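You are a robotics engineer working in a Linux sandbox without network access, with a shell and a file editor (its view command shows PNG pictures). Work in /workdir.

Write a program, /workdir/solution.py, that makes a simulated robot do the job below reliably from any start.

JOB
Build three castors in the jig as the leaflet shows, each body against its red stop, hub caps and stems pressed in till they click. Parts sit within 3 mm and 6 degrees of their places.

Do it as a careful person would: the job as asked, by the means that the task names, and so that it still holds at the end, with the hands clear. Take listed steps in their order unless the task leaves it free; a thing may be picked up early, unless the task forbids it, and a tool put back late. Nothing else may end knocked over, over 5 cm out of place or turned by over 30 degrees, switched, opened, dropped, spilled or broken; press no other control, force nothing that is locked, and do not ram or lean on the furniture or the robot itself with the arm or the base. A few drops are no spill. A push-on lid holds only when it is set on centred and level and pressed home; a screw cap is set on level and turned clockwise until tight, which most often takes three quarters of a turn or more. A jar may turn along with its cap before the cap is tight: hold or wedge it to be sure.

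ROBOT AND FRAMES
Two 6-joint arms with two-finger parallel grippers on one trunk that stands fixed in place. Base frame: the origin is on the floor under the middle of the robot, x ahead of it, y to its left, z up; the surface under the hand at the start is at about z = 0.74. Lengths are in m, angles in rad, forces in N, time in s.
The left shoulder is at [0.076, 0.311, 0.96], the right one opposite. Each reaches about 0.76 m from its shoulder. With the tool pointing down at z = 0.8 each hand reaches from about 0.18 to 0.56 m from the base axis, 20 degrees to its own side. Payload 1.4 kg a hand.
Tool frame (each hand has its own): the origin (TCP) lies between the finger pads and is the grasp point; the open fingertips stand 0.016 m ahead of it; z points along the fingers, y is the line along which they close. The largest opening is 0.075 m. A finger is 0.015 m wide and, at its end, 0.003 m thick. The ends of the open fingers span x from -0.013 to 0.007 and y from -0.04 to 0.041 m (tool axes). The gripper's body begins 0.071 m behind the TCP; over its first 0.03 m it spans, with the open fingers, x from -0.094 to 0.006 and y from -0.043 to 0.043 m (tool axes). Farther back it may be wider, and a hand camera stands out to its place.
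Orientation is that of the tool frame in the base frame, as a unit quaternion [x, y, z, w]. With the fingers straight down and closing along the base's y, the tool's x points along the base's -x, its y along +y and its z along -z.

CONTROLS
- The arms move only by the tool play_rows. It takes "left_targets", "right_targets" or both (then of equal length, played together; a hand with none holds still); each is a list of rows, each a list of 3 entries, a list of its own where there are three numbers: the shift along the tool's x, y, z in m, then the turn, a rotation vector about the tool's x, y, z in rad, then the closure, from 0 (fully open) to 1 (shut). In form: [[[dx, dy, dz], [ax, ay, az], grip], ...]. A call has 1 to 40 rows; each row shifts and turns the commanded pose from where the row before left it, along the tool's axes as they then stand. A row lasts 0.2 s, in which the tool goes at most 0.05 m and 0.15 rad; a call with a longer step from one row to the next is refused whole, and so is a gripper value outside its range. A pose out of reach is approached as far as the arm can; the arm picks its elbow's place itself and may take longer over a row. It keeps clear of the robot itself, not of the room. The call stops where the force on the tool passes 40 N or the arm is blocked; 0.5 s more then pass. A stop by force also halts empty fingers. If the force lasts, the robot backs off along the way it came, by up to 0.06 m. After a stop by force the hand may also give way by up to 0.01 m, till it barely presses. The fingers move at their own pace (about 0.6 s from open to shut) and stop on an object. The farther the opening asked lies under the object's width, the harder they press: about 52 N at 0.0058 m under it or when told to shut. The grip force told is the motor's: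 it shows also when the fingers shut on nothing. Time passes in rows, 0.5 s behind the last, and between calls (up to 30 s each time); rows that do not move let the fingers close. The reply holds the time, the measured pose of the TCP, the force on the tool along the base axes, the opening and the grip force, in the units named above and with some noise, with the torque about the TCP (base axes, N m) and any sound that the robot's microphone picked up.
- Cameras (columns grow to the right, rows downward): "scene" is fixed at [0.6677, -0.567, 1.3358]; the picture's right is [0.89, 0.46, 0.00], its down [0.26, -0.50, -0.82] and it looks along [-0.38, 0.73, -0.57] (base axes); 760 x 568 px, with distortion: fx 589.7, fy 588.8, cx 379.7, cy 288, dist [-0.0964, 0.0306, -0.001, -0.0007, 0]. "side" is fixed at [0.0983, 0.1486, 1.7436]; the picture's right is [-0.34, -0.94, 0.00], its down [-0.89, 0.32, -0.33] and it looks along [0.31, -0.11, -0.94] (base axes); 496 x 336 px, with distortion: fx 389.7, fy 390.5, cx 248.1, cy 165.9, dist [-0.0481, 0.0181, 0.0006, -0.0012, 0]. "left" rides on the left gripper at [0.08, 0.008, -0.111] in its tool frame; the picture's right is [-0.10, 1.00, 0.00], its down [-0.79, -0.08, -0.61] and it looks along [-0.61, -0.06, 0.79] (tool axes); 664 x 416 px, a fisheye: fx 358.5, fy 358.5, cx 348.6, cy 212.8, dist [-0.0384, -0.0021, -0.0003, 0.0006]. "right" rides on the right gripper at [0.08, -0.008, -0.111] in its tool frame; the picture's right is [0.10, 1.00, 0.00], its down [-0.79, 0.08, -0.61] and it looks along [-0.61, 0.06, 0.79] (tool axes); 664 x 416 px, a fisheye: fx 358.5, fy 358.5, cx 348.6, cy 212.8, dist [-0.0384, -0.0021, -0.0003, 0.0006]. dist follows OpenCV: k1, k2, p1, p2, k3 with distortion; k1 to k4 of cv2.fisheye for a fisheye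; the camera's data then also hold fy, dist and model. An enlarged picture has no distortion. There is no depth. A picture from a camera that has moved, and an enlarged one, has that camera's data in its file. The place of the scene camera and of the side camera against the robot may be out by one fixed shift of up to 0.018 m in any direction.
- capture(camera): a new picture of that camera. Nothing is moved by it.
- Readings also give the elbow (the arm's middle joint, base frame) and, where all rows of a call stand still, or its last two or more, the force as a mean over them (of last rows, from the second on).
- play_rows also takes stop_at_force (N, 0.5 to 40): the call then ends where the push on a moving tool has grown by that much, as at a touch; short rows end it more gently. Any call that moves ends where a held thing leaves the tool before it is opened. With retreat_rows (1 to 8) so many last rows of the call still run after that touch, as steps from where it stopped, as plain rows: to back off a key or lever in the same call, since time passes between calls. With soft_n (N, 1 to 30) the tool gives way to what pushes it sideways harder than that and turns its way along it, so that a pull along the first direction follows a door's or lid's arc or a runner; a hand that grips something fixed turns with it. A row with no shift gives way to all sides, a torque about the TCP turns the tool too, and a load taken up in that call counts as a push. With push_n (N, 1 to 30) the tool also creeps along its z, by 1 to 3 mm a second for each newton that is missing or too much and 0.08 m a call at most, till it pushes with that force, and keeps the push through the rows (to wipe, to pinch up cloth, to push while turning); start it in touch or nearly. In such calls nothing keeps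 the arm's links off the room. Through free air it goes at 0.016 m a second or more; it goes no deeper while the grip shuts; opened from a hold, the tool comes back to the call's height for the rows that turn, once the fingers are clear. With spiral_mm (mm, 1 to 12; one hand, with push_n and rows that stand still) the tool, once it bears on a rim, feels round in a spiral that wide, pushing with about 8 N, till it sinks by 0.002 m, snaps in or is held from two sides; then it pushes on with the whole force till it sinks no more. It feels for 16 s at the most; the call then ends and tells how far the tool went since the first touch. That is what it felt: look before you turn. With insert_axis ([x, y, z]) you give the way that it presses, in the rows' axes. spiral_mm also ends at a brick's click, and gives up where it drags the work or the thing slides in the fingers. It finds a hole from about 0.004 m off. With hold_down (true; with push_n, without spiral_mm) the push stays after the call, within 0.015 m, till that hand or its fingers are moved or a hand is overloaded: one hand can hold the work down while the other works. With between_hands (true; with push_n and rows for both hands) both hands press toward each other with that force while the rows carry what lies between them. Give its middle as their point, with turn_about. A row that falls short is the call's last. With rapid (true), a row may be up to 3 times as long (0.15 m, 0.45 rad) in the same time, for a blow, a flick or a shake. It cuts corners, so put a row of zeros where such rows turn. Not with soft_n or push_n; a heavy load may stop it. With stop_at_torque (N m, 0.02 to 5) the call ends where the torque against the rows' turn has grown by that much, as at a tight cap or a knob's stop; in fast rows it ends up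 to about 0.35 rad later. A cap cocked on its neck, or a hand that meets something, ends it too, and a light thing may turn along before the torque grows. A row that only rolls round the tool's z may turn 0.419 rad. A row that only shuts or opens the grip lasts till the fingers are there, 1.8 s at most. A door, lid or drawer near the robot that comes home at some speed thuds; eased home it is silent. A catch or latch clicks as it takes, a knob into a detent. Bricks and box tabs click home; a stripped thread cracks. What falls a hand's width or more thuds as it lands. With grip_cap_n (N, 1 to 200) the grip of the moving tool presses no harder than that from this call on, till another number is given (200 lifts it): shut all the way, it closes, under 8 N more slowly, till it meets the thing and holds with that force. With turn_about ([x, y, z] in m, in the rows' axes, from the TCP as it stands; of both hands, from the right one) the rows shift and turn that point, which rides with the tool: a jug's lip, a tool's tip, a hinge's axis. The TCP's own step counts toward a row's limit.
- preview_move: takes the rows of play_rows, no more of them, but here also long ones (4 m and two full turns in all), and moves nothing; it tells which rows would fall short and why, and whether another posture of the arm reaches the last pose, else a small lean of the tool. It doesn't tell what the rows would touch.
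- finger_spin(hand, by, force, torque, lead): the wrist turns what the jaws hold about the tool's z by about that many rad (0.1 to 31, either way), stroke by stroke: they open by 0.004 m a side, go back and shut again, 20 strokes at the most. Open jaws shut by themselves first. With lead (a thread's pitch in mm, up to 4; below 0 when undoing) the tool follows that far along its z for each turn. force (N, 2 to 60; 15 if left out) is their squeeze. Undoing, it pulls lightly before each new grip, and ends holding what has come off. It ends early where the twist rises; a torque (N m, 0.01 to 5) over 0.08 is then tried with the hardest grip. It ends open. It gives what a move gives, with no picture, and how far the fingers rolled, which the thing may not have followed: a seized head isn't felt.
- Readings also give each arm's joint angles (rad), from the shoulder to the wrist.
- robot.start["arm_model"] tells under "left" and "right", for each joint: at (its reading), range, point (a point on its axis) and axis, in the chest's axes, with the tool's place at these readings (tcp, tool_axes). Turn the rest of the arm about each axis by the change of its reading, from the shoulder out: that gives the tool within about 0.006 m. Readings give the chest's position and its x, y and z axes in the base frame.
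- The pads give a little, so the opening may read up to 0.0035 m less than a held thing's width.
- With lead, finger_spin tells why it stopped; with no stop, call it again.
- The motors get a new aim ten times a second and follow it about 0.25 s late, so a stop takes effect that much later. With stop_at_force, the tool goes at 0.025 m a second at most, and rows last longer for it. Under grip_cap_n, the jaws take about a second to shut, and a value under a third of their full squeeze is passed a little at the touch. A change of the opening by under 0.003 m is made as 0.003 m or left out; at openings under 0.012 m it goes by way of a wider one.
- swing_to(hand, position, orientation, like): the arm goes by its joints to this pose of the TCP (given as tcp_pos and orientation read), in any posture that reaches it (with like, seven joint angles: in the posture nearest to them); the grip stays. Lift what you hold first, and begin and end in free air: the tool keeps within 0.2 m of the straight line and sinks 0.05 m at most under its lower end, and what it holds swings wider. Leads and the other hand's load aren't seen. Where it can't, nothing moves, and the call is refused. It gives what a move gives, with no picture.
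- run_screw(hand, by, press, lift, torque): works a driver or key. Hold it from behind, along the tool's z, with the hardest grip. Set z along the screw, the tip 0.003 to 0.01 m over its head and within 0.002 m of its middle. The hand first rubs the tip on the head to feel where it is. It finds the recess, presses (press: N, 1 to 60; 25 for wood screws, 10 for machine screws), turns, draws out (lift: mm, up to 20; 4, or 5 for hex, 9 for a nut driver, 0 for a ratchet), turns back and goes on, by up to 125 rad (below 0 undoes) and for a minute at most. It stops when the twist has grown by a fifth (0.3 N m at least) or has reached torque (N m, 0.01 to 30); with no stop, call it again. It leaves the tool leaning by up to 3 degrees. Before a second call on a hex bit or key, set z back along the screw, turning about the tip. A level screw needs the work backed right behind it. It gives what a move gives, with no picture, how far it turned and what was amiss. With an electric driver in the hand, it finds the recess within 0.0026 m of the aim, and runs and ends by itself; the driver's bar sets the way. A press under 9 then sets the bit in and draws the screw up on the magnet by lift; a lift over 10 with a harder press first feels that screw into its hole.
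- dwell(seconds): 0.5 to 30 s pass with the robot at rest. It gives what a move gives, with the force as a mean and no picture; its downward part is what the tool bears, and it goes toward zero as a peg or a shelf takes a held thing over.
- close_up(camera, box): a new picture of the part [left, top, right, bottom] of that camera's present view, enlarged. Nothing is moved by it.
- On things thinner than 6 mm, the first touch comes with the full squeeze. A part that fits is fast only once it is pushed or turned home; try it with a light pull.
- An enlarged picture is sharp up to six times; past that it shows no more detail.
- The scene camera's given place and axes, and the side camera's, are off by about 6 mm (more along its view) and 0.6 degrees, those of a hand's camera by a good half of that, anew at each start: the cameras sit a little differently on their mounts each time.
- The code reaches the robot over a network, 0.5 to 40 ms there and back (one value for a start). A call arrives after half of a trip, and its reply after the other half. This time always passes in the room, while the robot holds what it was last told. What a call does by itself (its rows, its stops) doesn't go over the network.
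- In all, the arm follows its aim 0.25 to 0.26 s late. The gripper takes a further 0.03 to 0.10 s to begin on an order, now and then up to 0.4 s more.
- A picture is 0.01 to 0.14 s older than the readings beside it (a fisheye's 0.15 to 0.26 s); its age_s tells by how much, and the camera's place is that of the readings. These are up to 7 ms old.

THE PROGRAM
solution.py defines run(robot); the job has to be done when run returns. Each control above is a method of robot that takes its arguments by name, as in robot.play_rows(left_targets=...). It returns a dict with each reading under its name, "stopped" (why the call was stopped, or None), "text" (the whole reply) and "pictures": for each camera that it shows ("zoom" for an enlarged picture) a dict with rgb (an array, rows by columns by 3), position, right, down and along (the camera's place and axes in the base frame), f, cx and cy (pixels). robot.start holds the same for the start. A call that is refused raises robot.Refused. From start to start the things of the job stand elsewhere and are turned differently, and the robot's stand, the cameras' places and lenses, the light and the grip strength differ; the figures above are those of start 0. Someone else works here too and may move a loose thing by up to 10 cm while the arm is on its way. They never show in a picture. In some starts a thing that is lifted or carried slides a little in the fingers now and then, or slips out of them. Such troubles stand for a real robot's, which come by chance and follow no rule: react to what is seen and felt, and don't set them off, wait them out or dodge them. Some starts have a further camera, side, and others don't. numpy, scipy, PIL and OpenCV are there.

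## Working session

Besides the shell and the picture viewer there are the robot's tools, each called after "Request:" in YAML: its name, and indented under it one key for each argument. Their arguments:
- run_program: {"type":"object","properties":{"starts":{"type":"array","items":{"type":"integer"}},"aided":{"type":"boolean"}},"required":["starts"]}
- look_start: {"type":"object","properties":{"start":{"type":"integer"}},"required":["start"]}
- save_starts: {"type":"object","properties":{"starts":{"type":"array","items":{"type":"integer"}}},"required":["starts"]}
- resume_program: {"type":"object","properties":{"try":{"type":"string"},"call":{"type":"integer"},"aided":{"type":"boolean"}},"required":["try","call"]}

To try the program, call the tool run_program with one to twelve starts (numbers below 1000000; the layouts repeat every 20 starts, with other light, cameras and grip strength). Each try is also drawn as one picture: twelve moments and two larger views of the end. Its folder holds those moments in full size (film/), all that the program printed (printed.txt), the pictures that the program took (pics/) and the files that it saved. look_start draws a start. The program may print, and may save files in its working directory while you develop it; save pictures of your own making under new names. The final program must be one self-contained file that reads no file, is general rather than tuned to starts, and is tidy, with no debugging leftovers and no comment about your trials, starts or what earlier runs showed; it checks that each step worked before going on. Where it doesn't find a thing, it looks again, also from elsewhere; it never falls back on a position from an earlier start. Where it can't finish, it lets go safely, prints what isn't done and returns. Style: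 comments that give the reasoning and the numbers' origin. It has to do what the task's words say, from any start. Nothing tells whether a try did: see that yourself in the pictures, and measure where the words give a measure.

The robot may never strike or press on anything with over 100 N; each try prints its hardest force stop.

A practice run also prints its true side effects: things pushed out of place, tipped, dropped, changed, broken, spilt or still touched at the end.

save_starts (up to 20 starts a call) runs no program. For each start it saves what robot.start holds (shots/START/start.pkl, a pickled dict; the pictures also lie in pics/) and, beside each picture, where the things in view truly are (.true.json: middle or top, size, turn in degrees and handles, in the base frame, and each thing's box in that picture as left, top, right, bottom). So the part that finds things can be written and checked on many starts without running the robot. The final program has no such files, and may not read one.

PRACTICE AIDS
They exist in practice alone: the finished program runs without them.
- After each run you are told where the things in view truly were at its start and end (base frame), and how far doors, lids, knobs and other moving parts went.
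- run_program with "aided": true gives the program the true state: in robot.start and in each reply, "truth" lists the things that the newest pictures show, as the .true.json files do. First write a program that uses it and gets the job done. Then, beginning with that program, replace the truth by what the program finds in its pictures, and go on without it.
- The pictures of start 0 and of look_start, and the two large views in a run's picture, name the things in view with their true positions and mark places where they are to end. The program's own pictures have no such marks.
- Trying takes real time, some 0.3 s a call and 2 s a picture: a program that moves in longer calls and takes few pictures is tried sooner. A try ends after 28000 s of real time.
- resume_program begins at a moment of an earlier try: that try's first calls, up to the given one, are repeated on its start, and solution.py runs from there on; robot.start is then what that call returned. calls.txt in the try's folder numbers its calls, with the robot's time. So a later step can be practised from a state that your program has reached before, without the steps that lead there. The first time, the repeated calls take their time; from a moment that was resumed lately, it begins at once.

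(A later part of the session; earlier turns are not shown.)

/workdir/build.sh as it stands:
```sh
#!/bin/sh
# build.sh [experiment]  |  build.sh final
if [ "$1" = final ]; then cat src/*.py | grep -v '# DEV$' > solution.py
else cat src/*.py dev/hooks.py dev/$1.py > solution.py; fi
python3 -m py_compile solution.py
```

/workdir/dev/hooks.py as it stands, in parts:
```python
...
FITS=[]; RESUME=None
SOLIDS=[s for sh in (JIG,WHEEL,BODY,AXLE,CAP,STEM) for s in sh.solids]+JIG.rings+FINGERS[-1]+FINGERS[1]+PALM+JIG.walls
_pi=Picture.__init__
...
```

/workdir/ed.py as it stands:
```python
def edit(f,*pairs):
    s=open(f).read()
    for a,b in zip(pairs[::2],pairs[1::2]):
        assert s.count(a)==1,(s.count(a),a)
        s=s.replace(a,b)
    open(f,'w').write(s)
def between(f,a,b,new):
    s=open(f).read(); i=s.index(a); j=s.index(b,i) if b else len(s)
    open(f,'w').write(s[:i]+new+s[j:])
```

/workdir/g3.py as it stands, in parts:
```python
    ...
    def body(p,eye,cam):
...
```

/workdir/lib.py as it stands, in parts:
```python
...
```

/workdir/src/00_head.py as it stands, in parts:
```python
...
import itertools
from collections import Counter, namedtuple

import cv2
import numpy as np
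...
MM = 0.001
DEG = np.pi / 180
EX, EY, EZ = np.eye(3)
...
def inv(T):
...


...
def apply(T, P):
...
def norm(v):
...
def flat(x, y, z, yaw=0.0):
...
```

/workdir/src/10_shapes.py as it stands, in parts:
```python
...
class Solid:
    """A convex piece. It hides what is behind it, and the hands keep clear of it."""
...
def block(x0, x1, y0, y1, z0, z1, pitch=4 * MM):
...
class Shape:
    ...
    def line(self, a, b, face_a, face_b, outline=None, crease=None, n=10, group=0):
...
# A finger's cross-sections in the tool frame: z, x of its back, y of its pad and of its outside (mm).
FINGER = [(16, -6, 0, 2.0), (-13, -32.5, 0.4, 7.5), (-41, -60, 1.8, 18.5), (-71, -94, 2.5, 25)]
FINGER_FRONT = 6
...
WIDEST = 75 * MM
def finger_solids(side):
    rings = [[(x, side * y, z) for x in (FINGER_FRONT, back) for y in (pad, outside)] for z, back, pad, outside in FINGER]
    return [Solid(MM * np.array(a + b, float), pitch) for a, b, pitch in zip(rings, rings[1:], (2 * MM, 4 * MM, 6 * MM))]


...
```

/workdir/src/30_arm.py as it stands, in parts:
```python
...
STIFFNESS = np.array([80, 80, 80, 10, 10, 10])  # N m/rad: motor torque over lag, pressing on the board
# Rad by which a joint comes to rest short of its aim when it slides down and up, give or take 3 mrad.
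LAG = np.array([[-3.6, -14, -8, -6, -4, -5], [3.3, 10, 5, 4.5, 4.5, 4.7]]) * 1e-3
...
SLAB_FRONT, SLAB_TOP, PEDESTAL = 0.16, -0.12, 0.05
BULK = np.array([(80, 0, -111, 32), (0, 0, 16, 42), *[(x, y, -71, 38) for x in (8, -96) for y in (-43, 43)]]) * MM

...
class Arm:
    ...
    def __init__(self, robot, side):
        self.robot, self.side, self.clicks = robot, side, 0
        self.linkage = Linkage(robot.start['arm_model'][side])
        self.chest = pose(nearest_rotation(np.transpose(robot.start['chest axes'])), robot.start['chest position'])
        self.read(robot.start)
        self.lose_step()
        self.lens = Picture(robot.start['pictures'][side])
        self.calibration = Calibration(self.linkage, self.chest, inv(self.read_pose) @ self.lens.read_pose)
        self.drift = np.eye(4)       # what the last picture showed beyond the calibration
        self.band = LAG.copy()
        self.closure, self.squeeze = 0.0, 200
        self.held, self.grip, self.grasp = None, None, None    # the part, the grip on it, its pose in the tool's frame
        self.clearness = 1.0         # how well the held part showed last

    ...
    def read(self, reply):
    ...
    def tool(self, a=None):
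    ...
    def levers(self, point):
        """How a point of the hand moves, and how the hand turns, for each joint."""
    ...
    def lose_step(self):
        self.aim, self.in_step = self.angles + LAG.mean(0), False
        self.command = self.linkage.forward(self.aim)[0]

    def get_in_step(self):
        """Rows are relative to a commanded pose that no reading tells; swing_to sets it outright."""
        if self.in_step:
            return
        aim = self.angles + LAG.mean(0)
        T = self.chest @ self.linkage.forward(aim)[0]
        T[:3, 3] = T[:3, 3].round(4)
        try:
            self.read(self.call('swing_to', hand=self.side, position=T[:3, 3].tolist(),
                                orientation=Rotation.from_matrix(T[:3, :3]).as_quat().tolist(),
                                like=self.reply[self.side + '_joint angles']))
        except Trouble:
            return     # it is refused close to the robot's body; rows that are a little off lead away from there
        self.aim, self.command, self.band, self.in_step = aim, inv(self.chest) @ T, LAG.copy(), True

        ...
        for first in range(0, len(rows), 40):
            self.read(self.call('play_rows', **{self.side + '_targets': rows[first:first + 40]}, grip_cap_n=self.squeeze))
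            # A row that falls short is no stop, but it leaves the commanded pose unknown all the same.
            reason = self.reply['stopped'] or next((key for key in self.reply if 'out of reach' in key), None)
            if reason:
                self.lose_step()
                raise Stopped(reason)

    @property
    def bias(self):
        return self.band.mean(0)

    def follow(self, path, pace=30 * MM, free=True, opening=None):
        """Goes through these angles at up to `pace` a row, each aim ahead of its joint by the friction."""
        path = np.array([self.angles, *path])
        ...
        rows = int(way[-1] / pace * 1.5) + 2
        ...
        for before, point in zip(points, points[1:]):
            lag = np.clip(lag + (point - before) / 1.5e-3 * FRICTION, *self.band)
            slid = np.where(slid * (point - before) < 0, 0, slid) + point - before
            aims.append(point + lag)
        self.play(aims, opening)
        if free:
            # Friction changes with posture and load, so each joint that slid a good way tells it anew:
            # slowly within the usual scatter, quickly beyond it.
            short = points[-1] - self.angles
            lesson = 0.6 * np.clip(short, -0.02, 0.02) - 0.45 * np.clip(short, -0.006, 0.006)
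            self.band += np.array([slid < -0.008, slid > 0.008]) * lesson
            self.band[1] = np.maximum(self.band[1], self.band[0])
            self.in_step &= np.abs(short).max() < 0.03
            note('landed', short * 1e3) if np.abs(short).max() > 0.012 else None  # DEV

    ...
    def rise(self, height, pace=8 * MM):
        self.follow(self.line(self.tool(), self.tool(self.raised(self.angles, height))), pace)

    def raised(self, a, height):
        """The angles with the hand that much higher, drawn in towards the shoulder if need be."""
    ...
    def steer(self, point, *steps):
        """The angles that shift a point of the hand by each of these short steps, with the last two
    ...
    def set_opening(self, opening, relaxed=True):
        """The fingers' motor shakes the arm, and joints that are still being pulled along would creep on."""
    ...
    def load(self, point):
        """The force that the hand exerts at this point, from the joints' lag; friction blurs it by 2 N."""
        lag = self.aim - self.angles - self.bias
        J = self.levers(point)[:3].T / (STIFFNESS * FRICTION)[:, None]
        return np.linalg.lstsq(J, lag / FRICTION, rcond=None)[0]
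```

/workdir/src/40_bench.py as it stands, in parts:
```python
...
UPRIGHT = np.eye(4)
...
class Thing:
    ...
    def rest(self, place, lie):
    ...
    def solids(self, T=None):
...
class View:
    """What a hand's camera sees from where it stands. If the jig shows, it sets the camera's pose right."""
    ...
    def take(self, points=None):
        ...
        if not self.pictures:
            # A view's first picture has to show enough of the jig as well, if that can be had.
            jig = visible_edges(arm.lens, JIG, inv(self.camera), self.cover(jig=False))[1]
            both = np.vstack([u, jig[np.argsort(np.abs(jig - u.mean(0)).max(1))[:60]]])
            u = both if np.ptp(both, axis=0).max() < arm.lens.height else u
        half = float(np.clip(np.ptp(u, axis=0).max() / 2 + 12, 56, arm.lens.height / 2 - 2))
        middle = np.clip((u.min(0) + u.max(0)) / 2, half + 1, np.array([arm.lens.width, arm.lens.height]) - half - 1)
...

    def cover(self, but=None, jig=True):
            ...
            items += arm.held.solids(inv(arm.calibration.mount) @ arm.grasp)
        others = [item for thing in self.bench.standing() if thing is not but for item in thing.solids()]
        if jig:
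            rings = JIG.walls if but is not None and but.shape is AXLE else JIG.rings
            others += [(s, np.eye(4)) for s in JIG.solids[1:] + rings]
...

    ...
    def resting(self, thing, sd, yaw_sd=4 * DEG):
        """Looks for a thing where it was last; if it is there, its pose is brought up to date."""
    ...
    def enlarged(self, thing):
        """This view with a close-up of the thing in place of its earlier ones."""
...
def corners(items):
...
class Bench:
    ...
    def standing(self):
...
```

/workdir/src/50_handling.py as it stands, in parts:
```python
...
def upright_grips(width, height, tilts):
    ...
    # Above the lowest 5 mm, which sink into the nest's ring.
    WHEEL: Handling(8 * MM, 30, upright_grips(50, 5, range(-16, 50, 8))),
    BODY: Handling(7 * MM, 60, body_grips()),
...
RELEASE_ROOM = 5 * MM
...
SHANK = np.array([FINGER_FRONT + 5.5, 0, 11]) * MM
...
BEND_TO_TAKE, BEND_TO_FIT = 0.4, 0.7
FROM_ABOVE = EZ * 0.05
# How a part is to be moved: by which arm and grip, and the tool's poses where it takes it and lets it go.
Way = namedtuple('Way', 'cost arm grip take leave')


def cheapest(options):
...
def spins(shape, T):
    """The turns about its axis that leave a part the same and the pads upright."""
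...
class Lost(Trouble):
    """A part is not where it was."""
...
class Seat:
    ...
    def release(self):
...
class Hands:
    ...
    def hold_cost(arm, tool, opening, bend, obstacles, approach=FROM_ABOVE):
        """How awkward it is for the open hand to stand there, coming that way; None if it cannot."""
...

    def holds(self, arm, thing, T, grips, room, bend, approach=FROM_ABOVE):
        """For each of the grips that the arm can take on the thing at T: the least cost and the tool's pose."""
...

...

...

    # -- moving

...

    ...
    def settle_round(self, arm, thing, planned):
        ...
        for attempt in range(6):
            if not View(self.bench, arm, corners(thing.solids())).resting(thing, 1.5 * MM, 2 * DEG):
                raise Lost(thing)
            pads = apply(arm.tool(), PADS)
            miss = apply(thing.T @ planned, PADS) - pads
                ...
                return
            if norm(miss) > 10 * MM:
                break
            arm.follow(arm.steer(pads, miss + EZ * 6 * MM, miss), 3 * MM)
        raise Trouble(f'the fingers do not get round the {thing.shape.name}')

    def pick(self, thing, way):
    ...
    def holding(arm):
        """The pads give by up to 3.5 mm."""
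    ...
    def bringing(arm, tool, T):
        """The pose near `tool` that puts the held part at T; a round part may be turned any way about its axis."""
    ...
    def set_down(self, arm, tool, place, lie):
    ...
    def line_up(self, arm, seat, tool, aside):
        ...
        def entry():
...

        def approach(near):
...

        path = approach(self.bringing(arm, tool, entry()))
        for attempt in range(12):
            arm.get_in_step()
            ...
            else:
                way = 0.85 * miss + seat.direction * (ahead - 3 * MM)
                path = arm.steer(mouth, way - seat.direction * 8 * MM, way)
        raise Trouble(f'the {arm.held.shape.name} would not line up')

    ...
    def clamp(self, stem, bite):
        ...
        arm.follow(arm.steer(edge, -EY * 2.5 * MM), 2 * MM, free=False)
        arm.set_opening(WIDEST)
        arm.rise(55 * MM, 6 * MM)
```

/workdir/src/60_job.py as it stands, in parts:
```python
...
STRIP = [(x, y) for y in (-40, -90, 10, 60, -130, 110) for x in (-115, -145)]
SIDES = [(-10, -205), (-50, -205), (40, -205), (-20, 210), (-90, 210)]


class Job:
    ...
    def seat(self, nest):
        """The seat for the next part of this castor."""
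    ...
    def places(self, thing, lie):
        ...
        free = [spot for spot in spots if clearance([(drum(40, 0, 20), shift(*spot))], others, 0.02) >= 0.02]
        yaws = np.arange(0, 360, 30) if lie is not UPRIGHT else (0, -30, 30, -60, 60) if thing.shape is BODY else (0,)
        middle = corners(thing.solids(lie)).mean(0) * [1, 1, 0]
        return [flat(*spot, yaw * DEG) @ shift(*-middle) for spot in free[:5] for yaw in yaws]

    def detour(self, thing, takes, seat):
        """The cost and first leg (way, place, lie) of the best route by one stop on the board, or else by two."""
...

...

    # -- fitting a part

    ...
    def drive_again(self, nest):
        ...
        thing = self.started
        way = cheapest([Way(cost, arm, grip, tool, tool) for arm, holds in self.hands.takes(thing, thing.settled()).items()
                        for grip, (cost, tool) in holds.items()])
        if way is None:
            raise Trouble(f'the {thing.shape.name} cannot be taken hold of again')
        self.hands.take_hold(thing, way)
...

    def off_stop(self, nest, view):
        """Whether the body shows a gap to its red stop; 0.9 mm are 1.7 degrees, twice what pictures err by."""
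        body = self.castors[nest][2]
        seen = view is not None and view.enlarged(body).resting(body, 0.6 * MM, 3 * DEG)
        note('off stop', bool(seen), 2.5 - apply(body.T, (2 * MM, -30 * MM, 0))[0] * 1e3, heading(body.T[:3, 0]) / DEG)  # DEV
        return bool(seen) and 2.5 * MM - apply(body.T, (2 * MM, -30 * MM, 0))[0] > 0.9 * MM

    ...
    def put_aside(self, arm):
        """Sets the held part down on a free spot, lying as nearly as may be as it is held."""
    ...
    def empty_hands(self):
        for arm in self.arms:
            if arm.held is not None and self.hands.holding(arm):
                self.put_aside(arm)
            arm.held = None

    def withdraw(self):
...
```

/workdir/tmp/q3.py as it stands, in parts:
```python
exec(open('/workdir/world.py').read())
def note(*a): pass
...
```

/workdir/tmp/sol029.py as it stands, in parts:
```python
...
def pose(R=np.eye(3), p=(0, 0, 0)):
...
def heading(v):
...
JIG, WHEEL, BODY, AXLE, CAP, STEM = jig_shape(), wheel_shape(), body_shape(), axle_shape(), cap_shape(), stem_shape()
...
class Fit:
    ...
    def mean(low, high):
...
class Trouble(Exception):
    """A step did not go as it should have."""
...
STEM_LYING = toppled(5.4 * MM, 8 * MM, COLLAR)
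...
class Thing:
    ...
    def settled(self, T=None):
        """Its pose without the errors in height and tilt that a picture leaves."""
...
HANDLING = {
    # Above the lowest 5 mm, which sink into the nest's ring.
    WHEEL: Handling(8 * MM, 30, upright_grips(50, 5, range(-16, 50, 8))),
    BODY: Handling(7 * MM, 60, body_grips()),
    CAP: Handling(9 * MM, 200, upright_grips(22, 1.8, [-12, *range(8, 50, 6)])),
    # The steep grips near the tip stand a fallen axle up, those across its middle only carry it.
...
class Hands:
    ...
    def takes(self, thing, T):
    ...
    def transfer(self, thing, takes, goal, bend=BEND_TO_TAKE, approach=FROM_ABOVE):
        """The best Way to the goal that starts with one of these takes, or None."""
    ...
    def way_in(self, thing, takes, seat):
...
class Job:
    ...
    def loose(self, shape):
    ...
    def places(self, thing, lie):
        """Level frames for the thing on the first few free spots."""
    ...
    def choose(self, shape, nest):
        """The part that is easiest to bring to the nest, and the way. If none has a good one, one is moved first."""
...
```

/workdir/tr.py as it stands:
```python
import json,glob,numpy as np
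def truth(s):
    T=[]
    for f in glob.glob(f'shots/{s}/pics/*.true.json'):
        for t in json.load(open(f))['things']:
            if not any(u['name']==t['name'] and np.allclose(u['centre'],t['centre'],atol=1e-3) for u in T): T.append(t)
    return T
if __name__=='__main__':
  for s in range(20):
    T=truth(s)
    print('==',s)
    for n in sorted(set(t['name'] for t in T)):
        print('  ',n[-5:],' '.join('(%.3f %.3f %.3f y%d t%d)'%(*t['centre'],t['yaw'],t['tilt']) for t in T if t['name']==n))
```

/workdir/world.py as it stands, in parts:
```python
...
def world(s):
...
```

```bash
cd /workdir && cat > e.py <<'EOF'
from ed import *
edit('src/10_shapes.py',
"FINGER = [(16, -6, 0, 2.0), (-13, -32.5, 0.4, 7.5), (-41, -60, 1.8, 18.5), (-71, -94, 2.5, 25)]",
"FINGER = [(16, -6, 0, 2.0), (-13, -32.5, 0.4, 7.5), (-41, -60, 1.8, 18.5), (-50, -96, 2, 21), (-71, -96, 2.5, 25)]",
"    return [Solid(MM * np.array(a + b, float), pitch) for a, b, pitch in zip(rings, rings[1:], (2 * MM, 4 * MM, 6 * MM))]",
"    return [Solid(MM * np.vstack(rings[i:j]), pitch * MM) for i, j, pitch in ((0, 2, 2), (1, 3, 4), (2, 5, 6))]")
between('src/30_arm.py',"# Rad by which a joint comes to rest short","FLEX =",
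"""# Rad by which friction keeps a sliding joint short of its aim (give or take 3 mrad): when it is idle,
# and more for each N m that it bears.
FRICTION = np.array([3.7, 2.2, 2, 3.2, 3.8, 4.5]) * 1e-3
RUBBING = np.array([0, 1.12, 0.95, 3.5, 3.5, 0]) * 1e-3
DROOP = 0.022                                   # the share of the arm's weight that its motors do not allow for
""")
edit('src/30_arm.py',
"BULK = np.array([(80, 0, -111, 32), (0, 0, 16, 42), *[(x, y, -71, 38) for x in (8, -96) for y in (-43, 43)]]) * MM",
"BULK = np.array([(80, 0, -111, 32), *[(x, y, z, r) for x, z, r in ((0, 16, 18), (-20, -71, 38), (-96, -71, 38))\n                                      for y in (-42, 42)]]) * MM\nSLAB = block(-100, SLAB_FRONT / MM + 4, -400, 400, -200, SLAB_TOP / MM + 4, 20 * MM)",
"""        self.read(robot.start)
        self.lose_step()
""","""        self.habit = np.zeros((2, 6))    # how each joint's lag has lately differed from the usual, sliding down and up
        self.read(robot.start)
        self.lose_step()
""",
"        self.band = LAG.copy()\n","",
"self.aim, self.in_step = self.angles + LAG.mean(0), False","self.habit *= 0\n        self.aim, self.in_step = self.angles + self.bias, False",
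"        aim = self.angles + LAG.mean(0)\n","        self.habit *= 0\n        aim = self.angles + self.bias\n",
"self.aim, self.command, self.band, self.in_step = aim, inv(self.chest) @ T, LAG.copy(), True","self.aim, self.command, self.in_step = aim, inv(self.chest) @ T, True",
"""    @property
    def bias(self):
        return self.band.mean(0)
""","""    def band(self, a):
        \"\"\"How far the aim is ahead of each joint while it slides down and while it slides up.\"\"\"
        weight = self.linkage.weight(a)
        return np.sort(np.outer((-1, 1), FRICTION + RUBBING * np.abs(weight)) - DROOP * weight / STIFFNESS + self.habit, 0)

    @property
    def bias(self):
        return self.band(self.angles).mean(0)
""",
"            lag = np.clip(lag + (point - before) / 1.5e-3 * FRICTION, *self.band)\n",
"            low, high = self.band(point)\n            lag = np.clip(lag + (point - before) / 3e-3 * (high - low), low, high)\n",
"""            # Friction changes with posture and load, so each joint that slid a good way tells it anew:
""","""            # Friction differs from arm to arm, so each joint that slid tells it anew:
""",
"""            self.band += np.array([slid < -0.008, slid > 0.008]) * lesson
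            self.band[1] = np.maximum(self.band[1], self.band[0])
""","""            self.habit = np.clip(self.habit + np.array([slid < -0.003, slid > 0.003]) * lesson, -0.012, 0.012)
""",
"""        self.follow(self.line(self.tool(), self.tool(self.raised(self.angles, height))), pace)
""","""        \"\"\"The first part of the way is as upright as the arm's reach allows, to get clear of things.\"\"\"
        clear, top = (self.tool(self.raised(self.angles, h)) for h in (height / 3, height))
        self.follow(self.line(self.tool(), clear) + self.line(clear, top), pace)
""",
"""        lag = self.aim - self.angles - self.bias
        J = self.levers(point)[:3].T / (STIFFNESS * FRICTION)[:, None]
        return np.linalg.lstsq(J, lag / FRICTION, rcond=None)[0]""",
"""        lag, blur = self.aim - self.angles - self.bias, np.ptp(self.band(self.angles), axis=0) + 1e-3
        return np.linalg.lstsq(self.levers(point)[:3].T / (STIFFNESS * blur)[:, None], lag / blur, rcond=None)[0]""")
edit('src/40_bench.py',
"            u = both if np.ptp(both, axis=0).max() < arm.lens.height else u\n",
"            u = both if np.ptp(both, axis=0).max() < max(220, 1.3 * np.ptp(u, axis=0).max()) else u\n",
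"            # A view's first picture has to show enough of the jig as well, if that can be had.\n",
"            # A view's first picture should show enough of the jig as well, if it then still enlarges threefold.\n",
"        others = [item for thing in self.bench.standing() if thing is not but for item in thing.solids()]\n",
"        others = [item for thing in self.bench.standing() if thing is not but for item in thing.solids()]\n        others.append((SLAB, arm.calibration.chest))\n")
edit('src/50_handling.py',
"upright_grips(50, 5, range(-16, 50, 8))","upright_grips(50, 5, range(-24, 50, 8))",
"""            if not View(self.bench, arm, corners(thing.solids())).resting(thing, 1.5 * MM, 2 * DEG):
                raise Lost(thing)
""","""            view = View(self.bench, arm, corners(thing.solids()))
            if not view.resting(thing, 1.5 * MM, 2 * DEG) and not view.resting(thing, 4 * MM, 5 * DEG):
                raise Lost(thing)
""",
"""            if norm(miss) > 10 * MM:
                break
""","""            # A hand that stays well above its place, try as it may, stands on something.
            if norm(miss) > 10 * MM or attempt > 0 and miss[2] < -4 * MM:
                break
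""",
"""        path = approach(self.bringing(arm, tool, entry()))
""","""        path, usual = approach(self.bringing(arm, tool, entry())), np.zeros(3)
""",
"""                way = 0.85 * miss + seat.direction * (ahead - 3 * MM)
""","""                # A miss that comes again and again is allowed for.
                usual += 0.3 * miss * (attempt > 0)
                way = 0.85 * miss + usual + seat.direction * (ahead - 3 * MM)
""",
"""        arm.set_opening(WIDEST)
        arm.rise(55 * MM, 6 * MM)""","""        arm.set_opening(WIDEST, relaxed=False)
        arm.follow(arm.steer(apply(arm.tool(), SHANK), -EY * 3 * MM), 2 * MM, free=False)
        arm.rise(55 * MM, 6 * MM)""")
edit('src/60_job.py',
"""        body = self.castors[nest][2]
        seen = view is not None and view.enlarged(body).resting(body, 0.6 * MM, 3 * DEG)
""","""        body = self.castors[nest][2]
        body.rest(flat(*body.T[:2, 3], body.level, -2 * DEG), UPRIGHT)
        seen = view is not None and view.enlarged(body).resting(body, 0.6 * MM, 4 * DEG)
""",
"""            if arm.held is not None and self.hands.holding(arm):
                self.put_aside(arm)
""","""            if arm.held is not None and self.hands.holding(arm):
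                with suppress(Lost):
                    self.put_aside(arm)
""")
edit('src/00_head.py',"from collections import Counter, namedtuple\n","from collections import Counter, namedtuple\nfrom contextlib import suppress\n")
EOF
python3 e.py && grep -n "LAG\|\.band\b" src/*.py dev/hooks.py world.py; sed -i 's/+JIG.walls$/+JIG.walls+[SLAB]/' dev/hooks.py; ./build.sh x0; (python3 plan2.py 1 2 3 5 14 > tmp/pa.txt 2>&1 &  python3 plan2.py 6 7 16 17 19 > tmp/pb.txt 2>&1; wait); cat tmp/pa.txt tmp/pb.txt
```

```text
src/30_arm.py:274:        return self.band(self.angles).mean(0)
src/30_arm.py:286:            low, high = self.band(point)
src/30_arm.py:355:        lag, blur = self.aim - self.angles - self.bias, np.ptp(self.band(self.angles), axis=0) + 1e-3
1 |A l0.4 l0.6 [r [  76 -328]->[-101  -98] lie yaw150 tilt 0/0] l4.9* |W l0.6 l0.4 l0.4 |B l0.8/25 l0.7/18 l1.3/39 |W l0.4 l0.3 l0.4 |C l0.9 l1.1 l1.5 |S l1.0/32 v0.6 l0.9/32 v0.4 l0.9/32 v0.4  54s
2 |A l0.3 l1.1 [r [  73 -334]->[-115 -106] lie yaw90 tilt 14/14] l4.7* |W l0.3 l0.3 l0.4 |B l0.4/25 l0.4/25 l4.1/4 |W l0.2 l0.4 l0.7 |C l0.3 l0.3 l0.3 |S l1.6/14 v0.3 l1.6/14 v0.3 l1.6/14 v0.4  47s
3 |A l0.3 l0.9 FAIL |W l0.3 l0.3 l0.4 |B l0.4/25 l0.4/25 l4.1/4 |W l0.2 l0.5 l0.7 |C l0.3 l0.3 l0.3 |S l1.6/14 v0.3 l1.6/14 v0.3 l1.6/14 v0.4  40s
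5 |A l0.2 l0.2 [l [ -90 -325]->[-115   26] lie yaw-90 tilt 14/14] l3.7* |W l0.3 l0.4 l0.4 |B l0.4/25 l0.4/25 l2.4/4 |W l0.2 l0.3 l1.2 |C l0.4 l0.4 l0.4 |S l1.2/26 v0.3 l1.2/26 v0.4 l1.2/26 v0.5  47s
14 |A l0.5 r1.4 l5.1 |W l0.6 l0.3 l0.4 |B r0.9/32 r0.6/32 r2.4/39 |W l1.2 l1.3 l1.5 |C l0.5 l0.3 l0.5 |S l2.8/26 v1.0 l1.5/26 v0.2 l1.4/26 v0.1  26s
6 |A l0.2 l0.3 [l [ -71 -325]->[-115   26] lie yaw-90 tilt 14/14] l3.7* |W l0.3 l0.4 l0.4 |B l0.4/25 l0.4/25 l2.4/4 |W l0.2 l0.3 l0.4 |C l0.4 l0.4 l0.4 |S l1.2/26 v0.3 l1.2/26 v0.4 l1.2/26 v0.5  51s
7 |A l0.4 l1.3 [l [-140 -326]->[-115   26] lie yaw-90 tilt 14/14] l3.8* |W l0.4 l0.4 l0.4 |B l0.5/25 l0.7/32 l2.3/11 |W l0.3 l0.3 l0.3 |C l0.4 l0.5 l0.7 |S l1.1/26 v0.3 l1.1/26 v0.3 l1.1/26 v0.4  55s
16 |A l0.7 l1.2 [l [-103 -324]->[-115   26] lie yaw-90 tilt 14/14] l4.0* |W l0.3 l0.3 l0.4 |B l0.4/25 l0.4/25 l4.1/4 |W l0.2 l0.2 l0.3 |C l0.3 l0.3 l0.3 |S l1.6/14 v0.3 l1.6/14 v0.3 l1.6/14 v0.4  48s
17 |A l0.3 l0.3 FAIL |W l0.3 l0.3 l0.4 |B l0.4/25 l0.4/25 l4.1/4 |W l0.2 l0.2 l0.3 |C l0.3 l0.3 l0.3 |S l1.6/14 v0.3 l1.6/14 v0.3 l1.6/14 v0.4  49s
19 |A l0.2 l0.3 [l [-111 -335]->[-115   26] lie yaw-90 tilt 14/14] l3.9* |W l0.3 l0.4 l0.5 |B l0.3/25 l0.3/25 l4.6/4 |W l0.3 l0.3 l0.9 |C l0.3 l0.3 l0.3 |S l1.6/14 v0.3 l1.7/14 v0.4 l1.9/14 v0.6  42s
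```

```bash
cd /workdir && cat > p8.py <<'EOF'
exec(open('/workdir/world.py').read())
def note(*a): pass
for s in map(int,sys.argv[1:]):
    job=world(s); H=job.hands; H.working=job.arms[0]
    for nest in (0,1):
        t,w=job.choose(AXLE,nest); t.rest(job.seat(nest).T,UPRIGHT); t.nest=nest; job.castors[nest].append(t)
    t=job.loose(AXLE)[0]; print(s,'axle',t.T[:3,3]*1e3,'dir',t.T[:3,2], t.lie is UPRIGHT)
    print([(o.shape.name,(o.T[:2,3]*1e3).round().astype(int).tolist()) for o in job.bench.things if o is not t and norm(o.T[:3,3]-t.T[:3,3])<0.16])
    G=HANDLING[AXLE].grips
    tk=H.takes(t,t.settled())
    for arm in tk: print(arm.side,[(G.index(g),round(c,1)) for g,(c,_) in tk[arm].items()])
    seat=job.seat(2)
    for place in job.places(t,UPRIGHT):
        w=H.way_in(t,H.takes(t,place),seat); f=H.transfer(t,tk,place)
        print('up',place[:2,3]*1e3, w and round(w.cost,1), f and round(f.cost,1))
    n=0
    for place in job.places(t,t.lie):
        f=H.transfer(t,tk,place@t.lie)
        if f: 
            on=H.takes(t,place@t.lie)
            print('lie',(place[:2,3]*1e3).round(),round(heading(place[:3,0])/DEG),round(f.cost,1),[(a.side[0],[G.index(g) for g in on[a]]) for a in on])
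EOF
python3 p8.py 3 17 2>&1 | cut -c1-220 | head -70
```

```text
3 axle [  97.728 -332.819    1.45 ] dir [-0.087 -0.991 -0.1  ] False
[('body', [80, -200])]
left []
right [(15, np.float64(1.0)), (17, np.float64(1.3)), (19, np.float64(2.3))]
up [-115.  -40.] 0.2 None
up [-145.  -40.] 0.3 None
up [-115.  -90.] 0.2 None
up [-145.  -90.] 0.2 None
up [-115.   10.] 0.3 None
lie [-101.  -32.] -150 7.1 [('l', [15, 19]), ('r', [17])]
lie [-107.  -26.] -120 3.3 [('l', [15, 17, 18, 19, 20, 21]), ('r', [11, 12, 13, 17, 21])]
lie [-115.  -24.] -90 3.4 [('l', [14, 15, 16, 18, 19, 20]), ('r', [12, 13, 17, 21])]
lie [-123.  -26.] -60 4.1 [('l', [14, 16, 18, 20]), ('r', [12, 13, 17, 21])]
lie [-131.  -48.] 150 3.2 [('l', [15, 19]), ('r', [15, 19, 20])]
lie [-137.  -26.] -120 3.7 [('l', [15, 17, 19, 20]), ('r', [17])]
lie [-145.  -24.] -90 3.4 [('l', [14, 16, 18, 19, 20]), ('r', [12, 13, 17, 21])]
lie [-101.  -98.] 150 2.6 [('l', [15, 19]), ('r', [15, 17, 18, 19, 20])]
lie [-99. -90.] 180 2.5 [('l', [15, 19]), ('r', [15])]
lie [-101.  -82.] -150 2.9 [('l', [15, 19]), ('r', [15])]
lie [-107.  -76.] -120 2.8 [('l', [15, 17, 18, 19, 20, 21]), ('r', [11, 12, 13, 15, 17, 21])]
lie [-115.  -74.] -90 2.8 [('l', [14, 16, 18, 20]), ('r', [11, 12, 13, 15, 17, 21])]
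lie [-123.  -76.] -60 3.0 [('l', [14, 16, 18, 20]), ('r', [11, 12, 13, 15, 17, 21])]
lie [-129.  -82.] -30 3.8 [('l', [14, 16, 18]), ('r', [11, 12, 13, 14, 16, 17, 18, 21])]
lie [-131.  -98.] 150 2.6 [('l', [15, 19]), ('r', [15, 19, 20])]
lie [-129.  -90.] 180 2.9 [('l', [15, 19]), ('r', [15, 19])]
lie [-131.  -82.] -150 2.6 [('l', [15, 19]), ('r', [15])]
lie [-137.  -76.] -120 2.5 [('l', [15, 17, 19, 20]), ('r', [15, 17])]
lie [-145.  -74.] -90 2.9 [('l', [14, 16, 18, 20]), ('r', [11, 12, 13, 15, 17, 21])]
17 axle [ 108.19  -324.405    1.45 ] dir [-0.324 -0.941 -0.1  ] False
[('body', [80, -200])]
left []
right [(15, np.float64(1.1)), (17, np.float64(1.3))]
up [-115.  -40.] 0.2 None
up [-145.  -40.] 0.3 None
up [-115.  -90.] 0.2 None
up [-145.  -90.] 0.2 None
up [-115.   10.] 0.3 None
lie [-101.  -32.] -150 7.0 [('l', [15, 19]), ('r', [17])]
lie [-107.  -26.] -120 3.3 [('l', [15, 17, 18, 19, 20, 21]), ('r', [11, 12, 13, 17, 21])]
lie [-115.  -24.] -90 3.4 [('l', [14, 15, 16, 18, 19, 20]), ('r', [12, 13, 17, 21])]
lie [-123.  -26.] -60 4.0 [('l', [14, 16, 18, 20]), ('r', [12, 13, 17, 21])]
lie [-131.  -48.] 150 3.4 [('l', [15, 19]), ('r', [15, 19, 20])]
lie [-137.  -26.] -120 3.7 [('l', [15, 17, 19, 20]), ('r', [17])]
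lie [-145.  -24.] -90 3.4 [('l', [14, 16, 18, 19, 20]), ('r', [12, 13, 17, 21])]
lie [-101.  -98.] 150 2.7 [('l', [15, 19]), ('r', [15, 17, 18, 19, 20])]
lie [-99. -90.] 180 2.7 [('l', [15, 19]), ('r', [15])]
lie [-101.  -82.] -150 3.0 [('l', [15, 19]), ('r', [15])]
lie [-107.  -76.] -120 2.7 [('l', [15, 17, 18, 19, 20, 21]), ('r', [11, 12, 13, 15, 17, 21])]
lie [-115.  -74.] -90 2.7 [('l', [14, 16, 18, 20]), ('r', [11, 12, 13, 15, 17, 21])]
lie [-123.  -76.] -60 2.9 [('l', [14, 16, 18, 20]), ('r', [11, 12, 13, 15, 17, 21])]
lie [-129.  -82.] -30 3.7 [('l', [14, 16, 18]), ('r', [11, 12, 13, 14, 16, 17, 18, 21])]
lie [-131.  -98.] 150 2.8 [('l', [15, 19]), ('r', [15, 19, 20])]
lie [-129.  -90.] 180 3.1 [('l', [15, 19]), ('r', [15, 19])]
lie [-131.  -82.] -150 2.8 [('l', [15, 19]), ('r', [15])]
lie [-137.  -76.] -120 2.6 [('l', [15, 17, 19, 20]), ('r', [15, 17])]
lie [-145.  -74.] -90 3.1 [('l', [14, 16, 18, 20]), ('r', [11, 12, 13, 15, 17, 21])]
```

```bash
cd /workdir && cat > e.py <<'EOF'
from ed import *
between('src/50_handling.py',"    def holds(self, arm, thing, T, grips","    # -- moving",
'''    def holds(self, thing, T, room=None, bend=BEND_TO_TAKE, approach=FROM_ABOVE):
        """For each (arm, grip) that can be taken on the thing at T: the least cost and the tool's pose."""
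        handling, found = HANDLING[thing.shape], {}
        for arm in self.bench.arms:
            obstacles = self.bench.obstacles(arm, but=thing, others=False)
            for grip in handling.grips:
                opening = min(grip.width + 2 * (room or handling.room), WIDEST)
                tools = [T @ flat(0, 0, 0, spin) @ grip.tool for spin in spins(thing.shape, T)]
                costs = [(self.hold_cost(arm, tool, opening, bend, obstacles, approach), tool) for tool in tools if tool[2, 2] < -0.3]
                best = cheapest([option for option in costs if option[0] is not None])
                if best is not None:
                    found[arm, grip] = (best[0] + grip.cost / 2 + self.failures[arm, grip], best[1])
        return found

    def transfer(self, start, end):
        """The best Way from one set of holds to another; its cost is infinite if they have none in common."""
        return cheapest([Way(cost + end[arm, grip][0] + 0.3 * (arm is not self.working), arm, grip, tool, end[arm, grip][1])
                         for (arm, grip), (cost, tool) in start.items() if (arm, grip) in end]) or NO_WAY

''')
edit('src/50_handling.py',"Way = namedtuple('Way', 'cost arm grip take leave')\n","Way = namedtuple('Way', 'cost arm grip take leave')\nNO_WAY = Way(np.inf, None, None, None, None)\n")
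between('src/60_job.py',"    def detour(self, thing, takes, seat):","    # -- fitting a part",
'''    def detour(self, thing, takes, ends):
        """The cost and first leg (way, place, lie) of the best route by up to three stops on the board."""
        hands = self.hands
        lies = [STEM_LYING] if thing.shape is STEM else [UPRIGHT] if thing.lie is UPRIGHT else [UPRIGHT, thing.lie]
        stops = [(hands.holds(thing, place @ lie), place, lie) for lie in lies for place in self.places(thing, lie)]
        rests = [hands.transfer(holds, ends).cost for holds, _, _ in stops]
        for _ in range(2):
            rests = [min(hands.transfer(holds, stop[0]).cost + REGRIP + rest if stop[0] is not holds else rest
                         for stop, rest in zip(stops, rests)) for holds, _, _ in stops]
        legs = [(hands.transfer(takes, holds), place, lie) for holds, place, lie in stops]
        return cheapest([(leg[0].cost + REGRIP + rest, *leg) for leg, rest in zip(legs, rests)]) or (np.inf,)

    def choose(self, shape, nest):
        """The part that is easiest to bring to the nest, and the way. If none has a good one, one is moved first."""
        hands, seat = self.hands, self.seat(nest)
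        for _ in range(6):
            loose = [(thing, hands.holds(thing, thing.settled())) for thing in self.loose(shape)]
            ends = hands.holds(loose[0][0], seat.release(), RELEASE_ROOM, BEND_TO_FIT, seat.approach)
            way, thing = min(((hands.transfer(takes, ends), thing) for thing, takes in loose), key=lambda option: option[0].cost)
            note('ways', shape.name, nest, way.cost, way.arm and way.arm.side, len(loose))  # DEV
            # Costs over 7 come from a joint near its end or a tight squeeze between neighbours.
            route = cheapest([(*self.detour(t, takes, ends), t) for t, takes in loose]) if way.cost > 7 else (np.inf,)
            if way.cost < route[0]:
                return thing, way
            if route[0] == np.inf:
                break
            _, way, place, lie, thing = route
            note('detour', route[0], way.arm.side, thing.T[:3, 3] * 1e3, place[:3, 3] * 1e3, heading(place[:3, 0]) / DEG, lie is UPRIGHT)  # DEV
            hands.pick(thing, way)
            hands.set_down(way.arm, way.leave, place, lie)
        raise Trouble(f'no {shape.name} can be brought to the nest')

''')
edit('src/60_job.py',
"        yaws = np.arange(0, 360, 30) if lie is not UPRIGHT else (0, -30, 30, -60, 60) if thing.shape is BODY else (0,)\n",
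"        yaws = np.arange(0, 360, 30) if lie is not UPRIGHT or thing.shape is BODY else (0,)\n",
"SIDES = [(-10, -205), (-50, -205), (40, -205), (-20, 210), (-90, 210)]\n",
"SIDES = [(-10, -205), (-50, -205), (40, -205), (-20, 210), (-90, 210)]\nREGRIP = 2      # the cost of such a stop\n",
"""        way = cheapest([Way(cost, arm, grip, tool, tool) for arm, holds in self.hands.takes(thing, thing.settled()).items()
                        for grip, (cost, tool) in holds.items()])
        if way is None:
""","""        holds = self.hands.holds(thing, thing.settled())
        way = self.hands.transfer(holds, holds)
        if way is NO_WAY:
""")
EOF
python3 e.py && ./build.sh x0; (python3 plan2.py 1 2 3 5 14 > tmp/pa.txt 2>&1 &  python3 plan2.py 6 7 16 17 19 > tmp/pb.txt 2>&1; wait); cat tmp/pa.txt tmp/pb.txt
```

```text
1 |A l0.4 l0.6 [r [  76 -328]->[-107  -26] lie yaw-120 tilt 12/12] l4.1* |W l0.6 l0.4 l0.4 |B l0.8/25 l0.7/18 l1.3/39 |W l0.4 l0.3 l0.4 |C l0.9 l1.1 l1.5 |S l1.0/32 v0.6 l0.9/32 v0.4 l0.9/32 v0.4  31s
2 |A l0.3 l1.1 [r [  73 -334]->[-115 -106] lie yaw90 tilt 14/14] l4.7* |W l0.3 l0.3 l0.4 |B l0.4/25 l0.4/25 l4.1/4 |W l0.2 l0.4 l0.7 |C l0.3 l0.3 l0.3 |S l1.6/14 v0.3 l1.6/14 v0.3 l1.6/14 v0.4  30s
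3 |A l0.3 l0.9 [r [  98 -333]->[-115  -74] lie yaw-90 tilt 12/12] [l [-115  -74]->[-115   26] lie yaw-90 tilt 0/0] l4.0* |W l0.3 l0.3 l0.4 |B l0.4/25 l0.4/25 l4.1/4 |W l0.2 l0.5 l0.7 |C l0.3 l0.3 l0.3 |S l1.6/14 v0.3 l1.6/14 v0.3 l1.6/14 v0.4  37s
5 |A l0.2 l0.2 [l [ -90 -325]->[-115   26] lie yaw-90 tilt 14/14] l3.7* |W l0.3 l0.4 l0.4 |B l0.4/25 l0.4/25 l2.4/4 |W l0.2 l0.3 l1.2 |C l0.4 l0.4 l0.4 |S l1.2/26 v0.3 l1.2/26 v0.4 l1.2/26 v0.5  29s
14 |A l0.5 r1.4 l5.1 |W l0.6 l0.3 l0.4 |B r0.9/32 r0.6/32 r2.4/39 |W l1.2 l1.3 l1.5 |C l0.5 l0.3 l0.5 |S l2.8/26 v1.0 l1.5/26 v0.2 l1.4/26 v0.1  22s
6 |A l0.2 l0.3 [l [ -71 -325]->[-115   26] lie yaw-90 tilt 14/14] l3.7* |W l0.3 l0.4 l0.4 |B l0.4/25 l0.4/25 l2.4/4 |W l0.2 l0.3 l0.4 |C l0.4 l0.4 l0.4 |S l1.2/26 v0.3 l1.2/26 v0.4 l1.2/26 v0.5  31s
7 |A l0.4 l1.3 [l [-140 -326]->[-115   26] lie yaw-90 tilt 14/14] l3.8* |W l0.4 l0.4 l0.4 |B l0.5/25 l0.7/32 l2.3/11 |W l0.3 l0.3 l0.3 |C l0.4 l0.5 l0.7 |S l1.1/26 v0.3 l1.1/26 v0.3 l1.1/26 v0.4  31s
16 |A l0.7 l1.2 [l [-103 -324]->[-115   26] lie yaw-90 tilt 14/14] l4.0* |W l0.3 l0.3 l0.4 |B l0.4/25 l0.4/25 l4.1/4 |W l0.2 l0.2 l0.3 |C l0.3 l0.3 l0.3 |S l1.6/14 v0.3 l1.6/14 v0.3 l1.6/14 v0.4  33s
17 |A l0.3 l0.3 [r [ 108 -324]->[-115  -74] lie yaw-90 tilt 12/12] [l [-115  -74]->[-115   26] lie yaw-90 tilt 0/0] l4.0* |W l0.3 l0.3 l0.4 |B l0.4/25 l0.4/25 l4.1/4 |W l0.2 l0.2 l0.3 |C l0.3 l0.3 l0.3 |S l1.6/14 v0.3 l1.6/14 v0.3 l1.6/14 v0.4  40s
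19 |A l0.2 l0.3 [l [-111 -335]->[-115   26] lie yaw-90 tilt 14/14] l3.9* |W l0.3 l0.4 l0.5 |B l0.3/25 l0.3/25 l4.6/4 |W l0.3 l0.3 l0.9 |C l0.3 l0.3 l0.3 |S l1.6/14 v0.3 l1.7/14 v0.4 l1.9/14 v0.6  27s
```

```bash
cd /workdir && cat > e.py <<'EOF'
from ed import *
edit('src/60_job.py',
"""            loose = [(thing, hands.holds(thing, thing.settled())) for thing in self.loose(shape)]
            ends = hands.holds(loose[0][0], seat.release(), RELEASE_ROOM, BEND_TO_FIT, seat.approach)
            way, thing = min(((hands.transfer(takes, ends), thing) for thing, takes in loose), key=lambda option: option[0].cost)
""","""            loose = [(t, hands.holds(t, t.settled()), hands.holds(t, seat.release(), RELEASE_ROOM, BEND_TO_FIT, seat.approach))
                     for t in self.loose(shape)]
            way, thing = min(((hands.transfer(takes, ends), t) for t, takes, ends in loose), key=lambda option: option[0].cost)
""",
"for t, takes in loose]) if way.cost > 7","for t, takes, ends in loose]) if way.cost > 7")
EOF
python3 e.py && ./build.sh x0 && python3 plan2.py 8 && cp solution.py tmp/sol032.py
```

```text
8 |A l0.4 l0.5 l0.8 |W l0.5 l0.3 l0.4 |B r0.8/25 r0.9/32 l2.4/11 |W l0.4 l0.4 l0.4 |C l0.6 l0.8 l0.9 |S l1.2/26 v0.5 l1.1/26 v0.3 l1.1/26 v0.3  44s
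```

Request:
run_program:
  starts: [34,36,23,28]

```text
start 34: the program ran to its end; ended at 968 s after 589 calls; force stops 0; side effects: none; picture: runs/032_start34/film.png
truly, at the start (base frame, m): castor axle middle [0.708, 0.016, 0.78], turned 8.0 degrees; castor wheel middle [0.362, 0.496, 0.757], turned 10.0 degrees; castor wheel middle [0.211, 0.184, 0.757], turned -45.0 degrees; castor body middle [0.498, -0.09, 0.758], turned -45.0 degrees; castor axle middle [0.362, -0.033, 0.78], turned 124.0 degrees; castor wheel middle [0.211, 0.297, 0.757], turned -45.0 degrees; castor wheel middle [0.267, 0.241, 0.757], turned -45.0 degrees; castor body middle [0.562, -0.026, 0.758], turned -45.0 degrees; castor axle middle [0.513, -0.181, 0.78], turned -17.0 degrees; castor wheel middle [0.267, 0.354, 0.757], turned -45.0 degrees; castor wheel middle [0.324, 0.297, 0.757], turned -45.0 degrees; castor body middle [0.626, 0.038, 0.758], turned -45.0 degrees; hub cap middle [0.49, 0.258, 0.755], turned -45.0 degrees; castor stem middle [0.332, 0.405, 0.766], turned -45.0 degrees; hub cap middle [0.532, 0.216, 0.755], turned -45.0 degrees; castor stem middle [0.371, 0.366, 0.766], turned -45.0 degrees
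truly, at the end (base frame, m): castor axle middle [0.366, 0.198, 0.79], turned 21.0 degrees; castor wheel middle [0.493, 0.071, 0.77], turned -50.0 degrees; castor wheel middle [0.43, 0.135, 0.805], turned -142.0 degrees; castor body middle [0.491, 0.06, 0.788], turned -46.0 degrees; castor axle middle [0.493, 0.071, 0.79], turned 146.0 degrees; castor wheel middle [0.366, 0.198, 0.805], turned 2.0 degrees; castor wheel middle [0.366, 0.198, 0.77], turned -8.0 degrees; castor body middle [0.428, 0.123, 0.788], turned -45.0 degrees; castor axle middle [0.43, 0.135, 0.79], turned 18.0 degrees; castor wheel middle [0.494, 0.071, 0.805], turned -141.0 degrees; castor wheel middle [0.429, 0.135, 0.77], turned -57.0 degrees; castor body middle [0.364, 0.186, 0.788], turned -46.0 degrees; hub cap middle [0.493, 0.071, 0.821], turned -68.0 degrees; castor stem middle [0.415, 0.088, 0.788], turned -45.0 degrees; hub cap middle [0.43, 0.135, 0.821], turned -57.0 degrees; castor stem middle [0.479, 0.025, 0.788], turned -46.0 degrees

start 36: the program ran to its end; ended at 1120 s after 650 calls; force stops 0; side effects: none; picture: runs/032_start36/film.png
truly, at the start (base frame, m): castor axle middle [0.298, -0.139, 0.747], turned 3.0 degrees; castor wheel middle [0.279, 0.486, 0.757], turned -90.0 degrees; castor wheel middle [0.279, 0.406, 0.757], turned -90.0 degrees; castor body middle [0.289, 0.009, 0.758], turned -90.0 degrees; castor axle middle [0.523, -0.091, 0.78], turned -66.0 degrees; castor wheel middle [0.359, 0.486, 0.757], turned -90.0 degrees; castor wheel middle [0.359, 0.406, 0.757], turned -90.0 degrees; castor body middle [0.379, 0.009, 0.758], turned -90.0 degrees; castor axle middle [0.472, -0.086, 0.78], turned -151.0 degrees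; castor wheel middle [0.439, 0.486, 0.757], turned -90.0 degrees; castor wheel middle [0.439, 0.406, 0.757], turned -90.0 degrees; castor body middle [0.469, 0.009, 0.758], turned -90.0 degrees; hub cap middle [0.529, 0.261, 0.755], turned -90.0 degrees; castor stem middle [0.521, 0.476, 0.766], turned -90.0 degrees; hub cap middle [0.529, 0.201, 0.755], turned -90.0 degrees; castor stem middle [0.521, 0.421, 0.766], turned -90.0 degrees
truly, at the end (base frame, m): castor axle middle [0.399, 0.306, 0.79], turned 61.0 degrees; castor wheel middle [0.399, 0.306, 0.77], turned 175.0 degrees; castor wheel middle [0.399, 0.306, 0.806], turned -140.0 degrees; castor body middle [0.389, 0.3, 0.788], turned -91.0 degrees; castor axle middle [0.399, 0.216, 0.79], turned -43.0 degrees; castor wheel middle [0.399, 0.126, 0.77], turned 173.0 degrees; castor wheel middle [0.399, 0.216, 0.77], turned -162.0 degrees; castor body middle [0.388, 0.12, 0.788], turned -91.0 degrees; castor axle middle [0.399, 0.126, 0.79], turned -122.0 degrees; castor wheel middle [0.399, 0.216, 0.805], turned -129.0 degrees; castor wheel middle [0.399, 0.127, 0.805], turned -126.0 degrees; castor body middle [0.389, 0.209, 0.788], turned -92.0 degrees; hub cap middle [0.399, 0.126, 0.821], turned -114.0 degrees; castor stem middle [0.355, 0.284, 0.788], turned -91.0 degrees; hub cap middle [0.399, 0.216, 0.821], turned -90.0 degrees; castor stem middle [0.355, 0.105, 0.788], turned -91.0 degrees

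start 23: the program ran to its end; ended at 1214 s after 696 calls; force stops 0; side effects: none; picture: runs/032_start23/film.png
truly, at the start (base frame, m): castor axle middle [0.494, -0.148, 0.747], turned -5.0 degrees; castor wheel middle [0.279, 0.486, 0.757], turned -90.0 degrees; castor wheel middle [0.255, 0.326, 0.757], turned -40.0 degrees; castor body middle [0.289, 0.009, 0.758], turned -90.0 degrees; castor axle middle [0.255, -0.083, 0.78], turned 114.0 degrees; castor wheel middle [0.359, 0.486, 0.757], turned -90.0 degrees; castor wheel middle [0.359, 0.406, 0.757], turned -90.0 degrees; castor body middle [0.379, 0.009, 0.758], turned -90.0 degrees; castor axle middle [0.514, -0.074, 0.78], turned -128.0 degrees; castor wheel middle [0.581, 0.515, 0.757], turned -41.0 degrees; castor wheel middle [0.439, 0.406, 0.757], turned -90.0 degrees; castor body middle [0.469, 0.009, 0.758], turned -90.0 degrees; hub cap middle [0.529, 0.261, 0.755], turned -90.0 degrees; castor stem middle [0.521, 0.476, 0.766], turned -90.0 degrees; hub cap middle [0.529, 0.201, 0.755], turned -90.0 degrees; castor stem middle [0.521, 0.421, 0.766], turned -90.0 degrees
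truly, at the end (base frame, m): castor axle middle [0.399, 0.306, 0.79], turned 160.0 degrees; castor wheel middle [0.399, 0.305, 0.77], turned 173.0 degrees; castor wheel middle [0.4, 0.216, 0.805], turned -120.0 degrees; castor body middle [0.39, 0.298, 0.788], turned -91.0 degrees; castor axle middle [0.399, 0.126, 0.79], turned 148.0 degrees; castor wheel middle [0.399, 0.126, 0.77], turned 173.0 degrees; castor wheel middle [0.399, 0.216, 0.77], turned -163.0 degrees; castor body middle [0.389, 0.118, 0.788], turned -91.0 degrees; castor axle middle [0.4, 0.216, 0.79], turned -106.0 degrees; castor wheel middle [0.4, 0.305, 0.805], turned -66.0 degrees; castor wheel middle [0.4, 0.125, 0.805], turned -126.0 degrees; castor body middle [0.39, 0.209, 0.788], turned -91.0 degrees; hub cap middle [0.399, 0.126, 0.821], turned -114.0 degrees; castor stem middle [0.356, 0.283, 0.788], turned -91.0 degrees; hub cap middle [0.4, 0.216, 0.821], turned -91.0 degrees; castor stem middle [0.356, 0.194, 0.788], turned -91.0 degrees

start 28: the program ran to its end; ended at 1139 s after 710 calls; force stops 0; side effects: none; picture: runs/032_start28/film.png
truly, at the start (base frame, m): castor axle middle [0.324, -0.17, 0.78], turned -90.0 degrees; castor wheel middle [0.29, 0.366, 0.757], turned 42.0 degrees; castor wheel middle [0.298, 0.228, 0.757], turned 58.0 degrees; castor body middle [0.324, -0.097, 0.758], turned -90.0 degrees; castor axle middle [0.277, 0.033, 0.78], turned 28.0 degrees; castor wheel middle [0.394, 0.38, 0.757], turned -90.0 degrees; castor wheel middle [0.394, 0.3, 0.757], turned -90.0 degrees; castor body middle [0.414, -0.097, 0.758], turned -90.0 degrees; castor axle middle [0.359, -0.196, 0.78], turned 99.0 degrees; castor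 wheel middle [0.474, 0.38, 0.757], turned -90.0 degrees; castor wheel middle [0.474, 0.3, 0.757], turned -90.0 degrees; castor body middle [0.504, -0.097, 0.758], turned -90.0 degrees; hub cap middle [0.564, 0.155, 0.755], turned -90.0 degrees; castor stem middle [0.556, 0.37, 0.766], turned -90.0 degrees; hub cap middle [0.564, 0.095, 0.755], turned -90.0 degrees; castor stem middle [0.556, 0.315, 0.766], turned -90.0 degrees
truly, at the end (base frame, m): castor axle middle [0.435, 0.11, 0.79], turned -55.0 degrees; castor wheel middle [0.435, 0.2, 0.805], turned -7.0 degrees; castor wheel middle [0.435, 0.11, 0.805], turned 57.0 degrees; castor body middle [0.425, 0.193, 0.788], turned -91.0 degrees; castor axle middle [0.435, 0.02, 0.79], turned 54.0 degrees; castor wheel middle [0.435, 0.2, 0.77], turned -152.0 degrees; castor wheel middle [0.435, 0.11, 0.77], turned -113.0 degrees; castor body middle [0.425, 0.104, 0.788], turned -91.0 degrees; castor axle middle [0.435, 0.2, 0.79], turned 149.0 degrees; castor wheel middle [0.435, 0.02, 0.805], turned -139.0 degrees; castor wheel middle [0.435, 0.02, 0.77], turned -137.0 degrees; castor body middle [0.425, 0.013, 0.788], turned -91.0 degrees; hub cap middle [0.435, 0.02, 0.821], turned -113.0 degrees; castor stem middle [0.392, 0.178, 0.788], turned -91.0 degrees; hub cap middle [0.435, 0.11, 0.821], turned -90.0 degrees; castor stem middle [0.392, 0.088, 0.788], turned -91.0 degrees
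```

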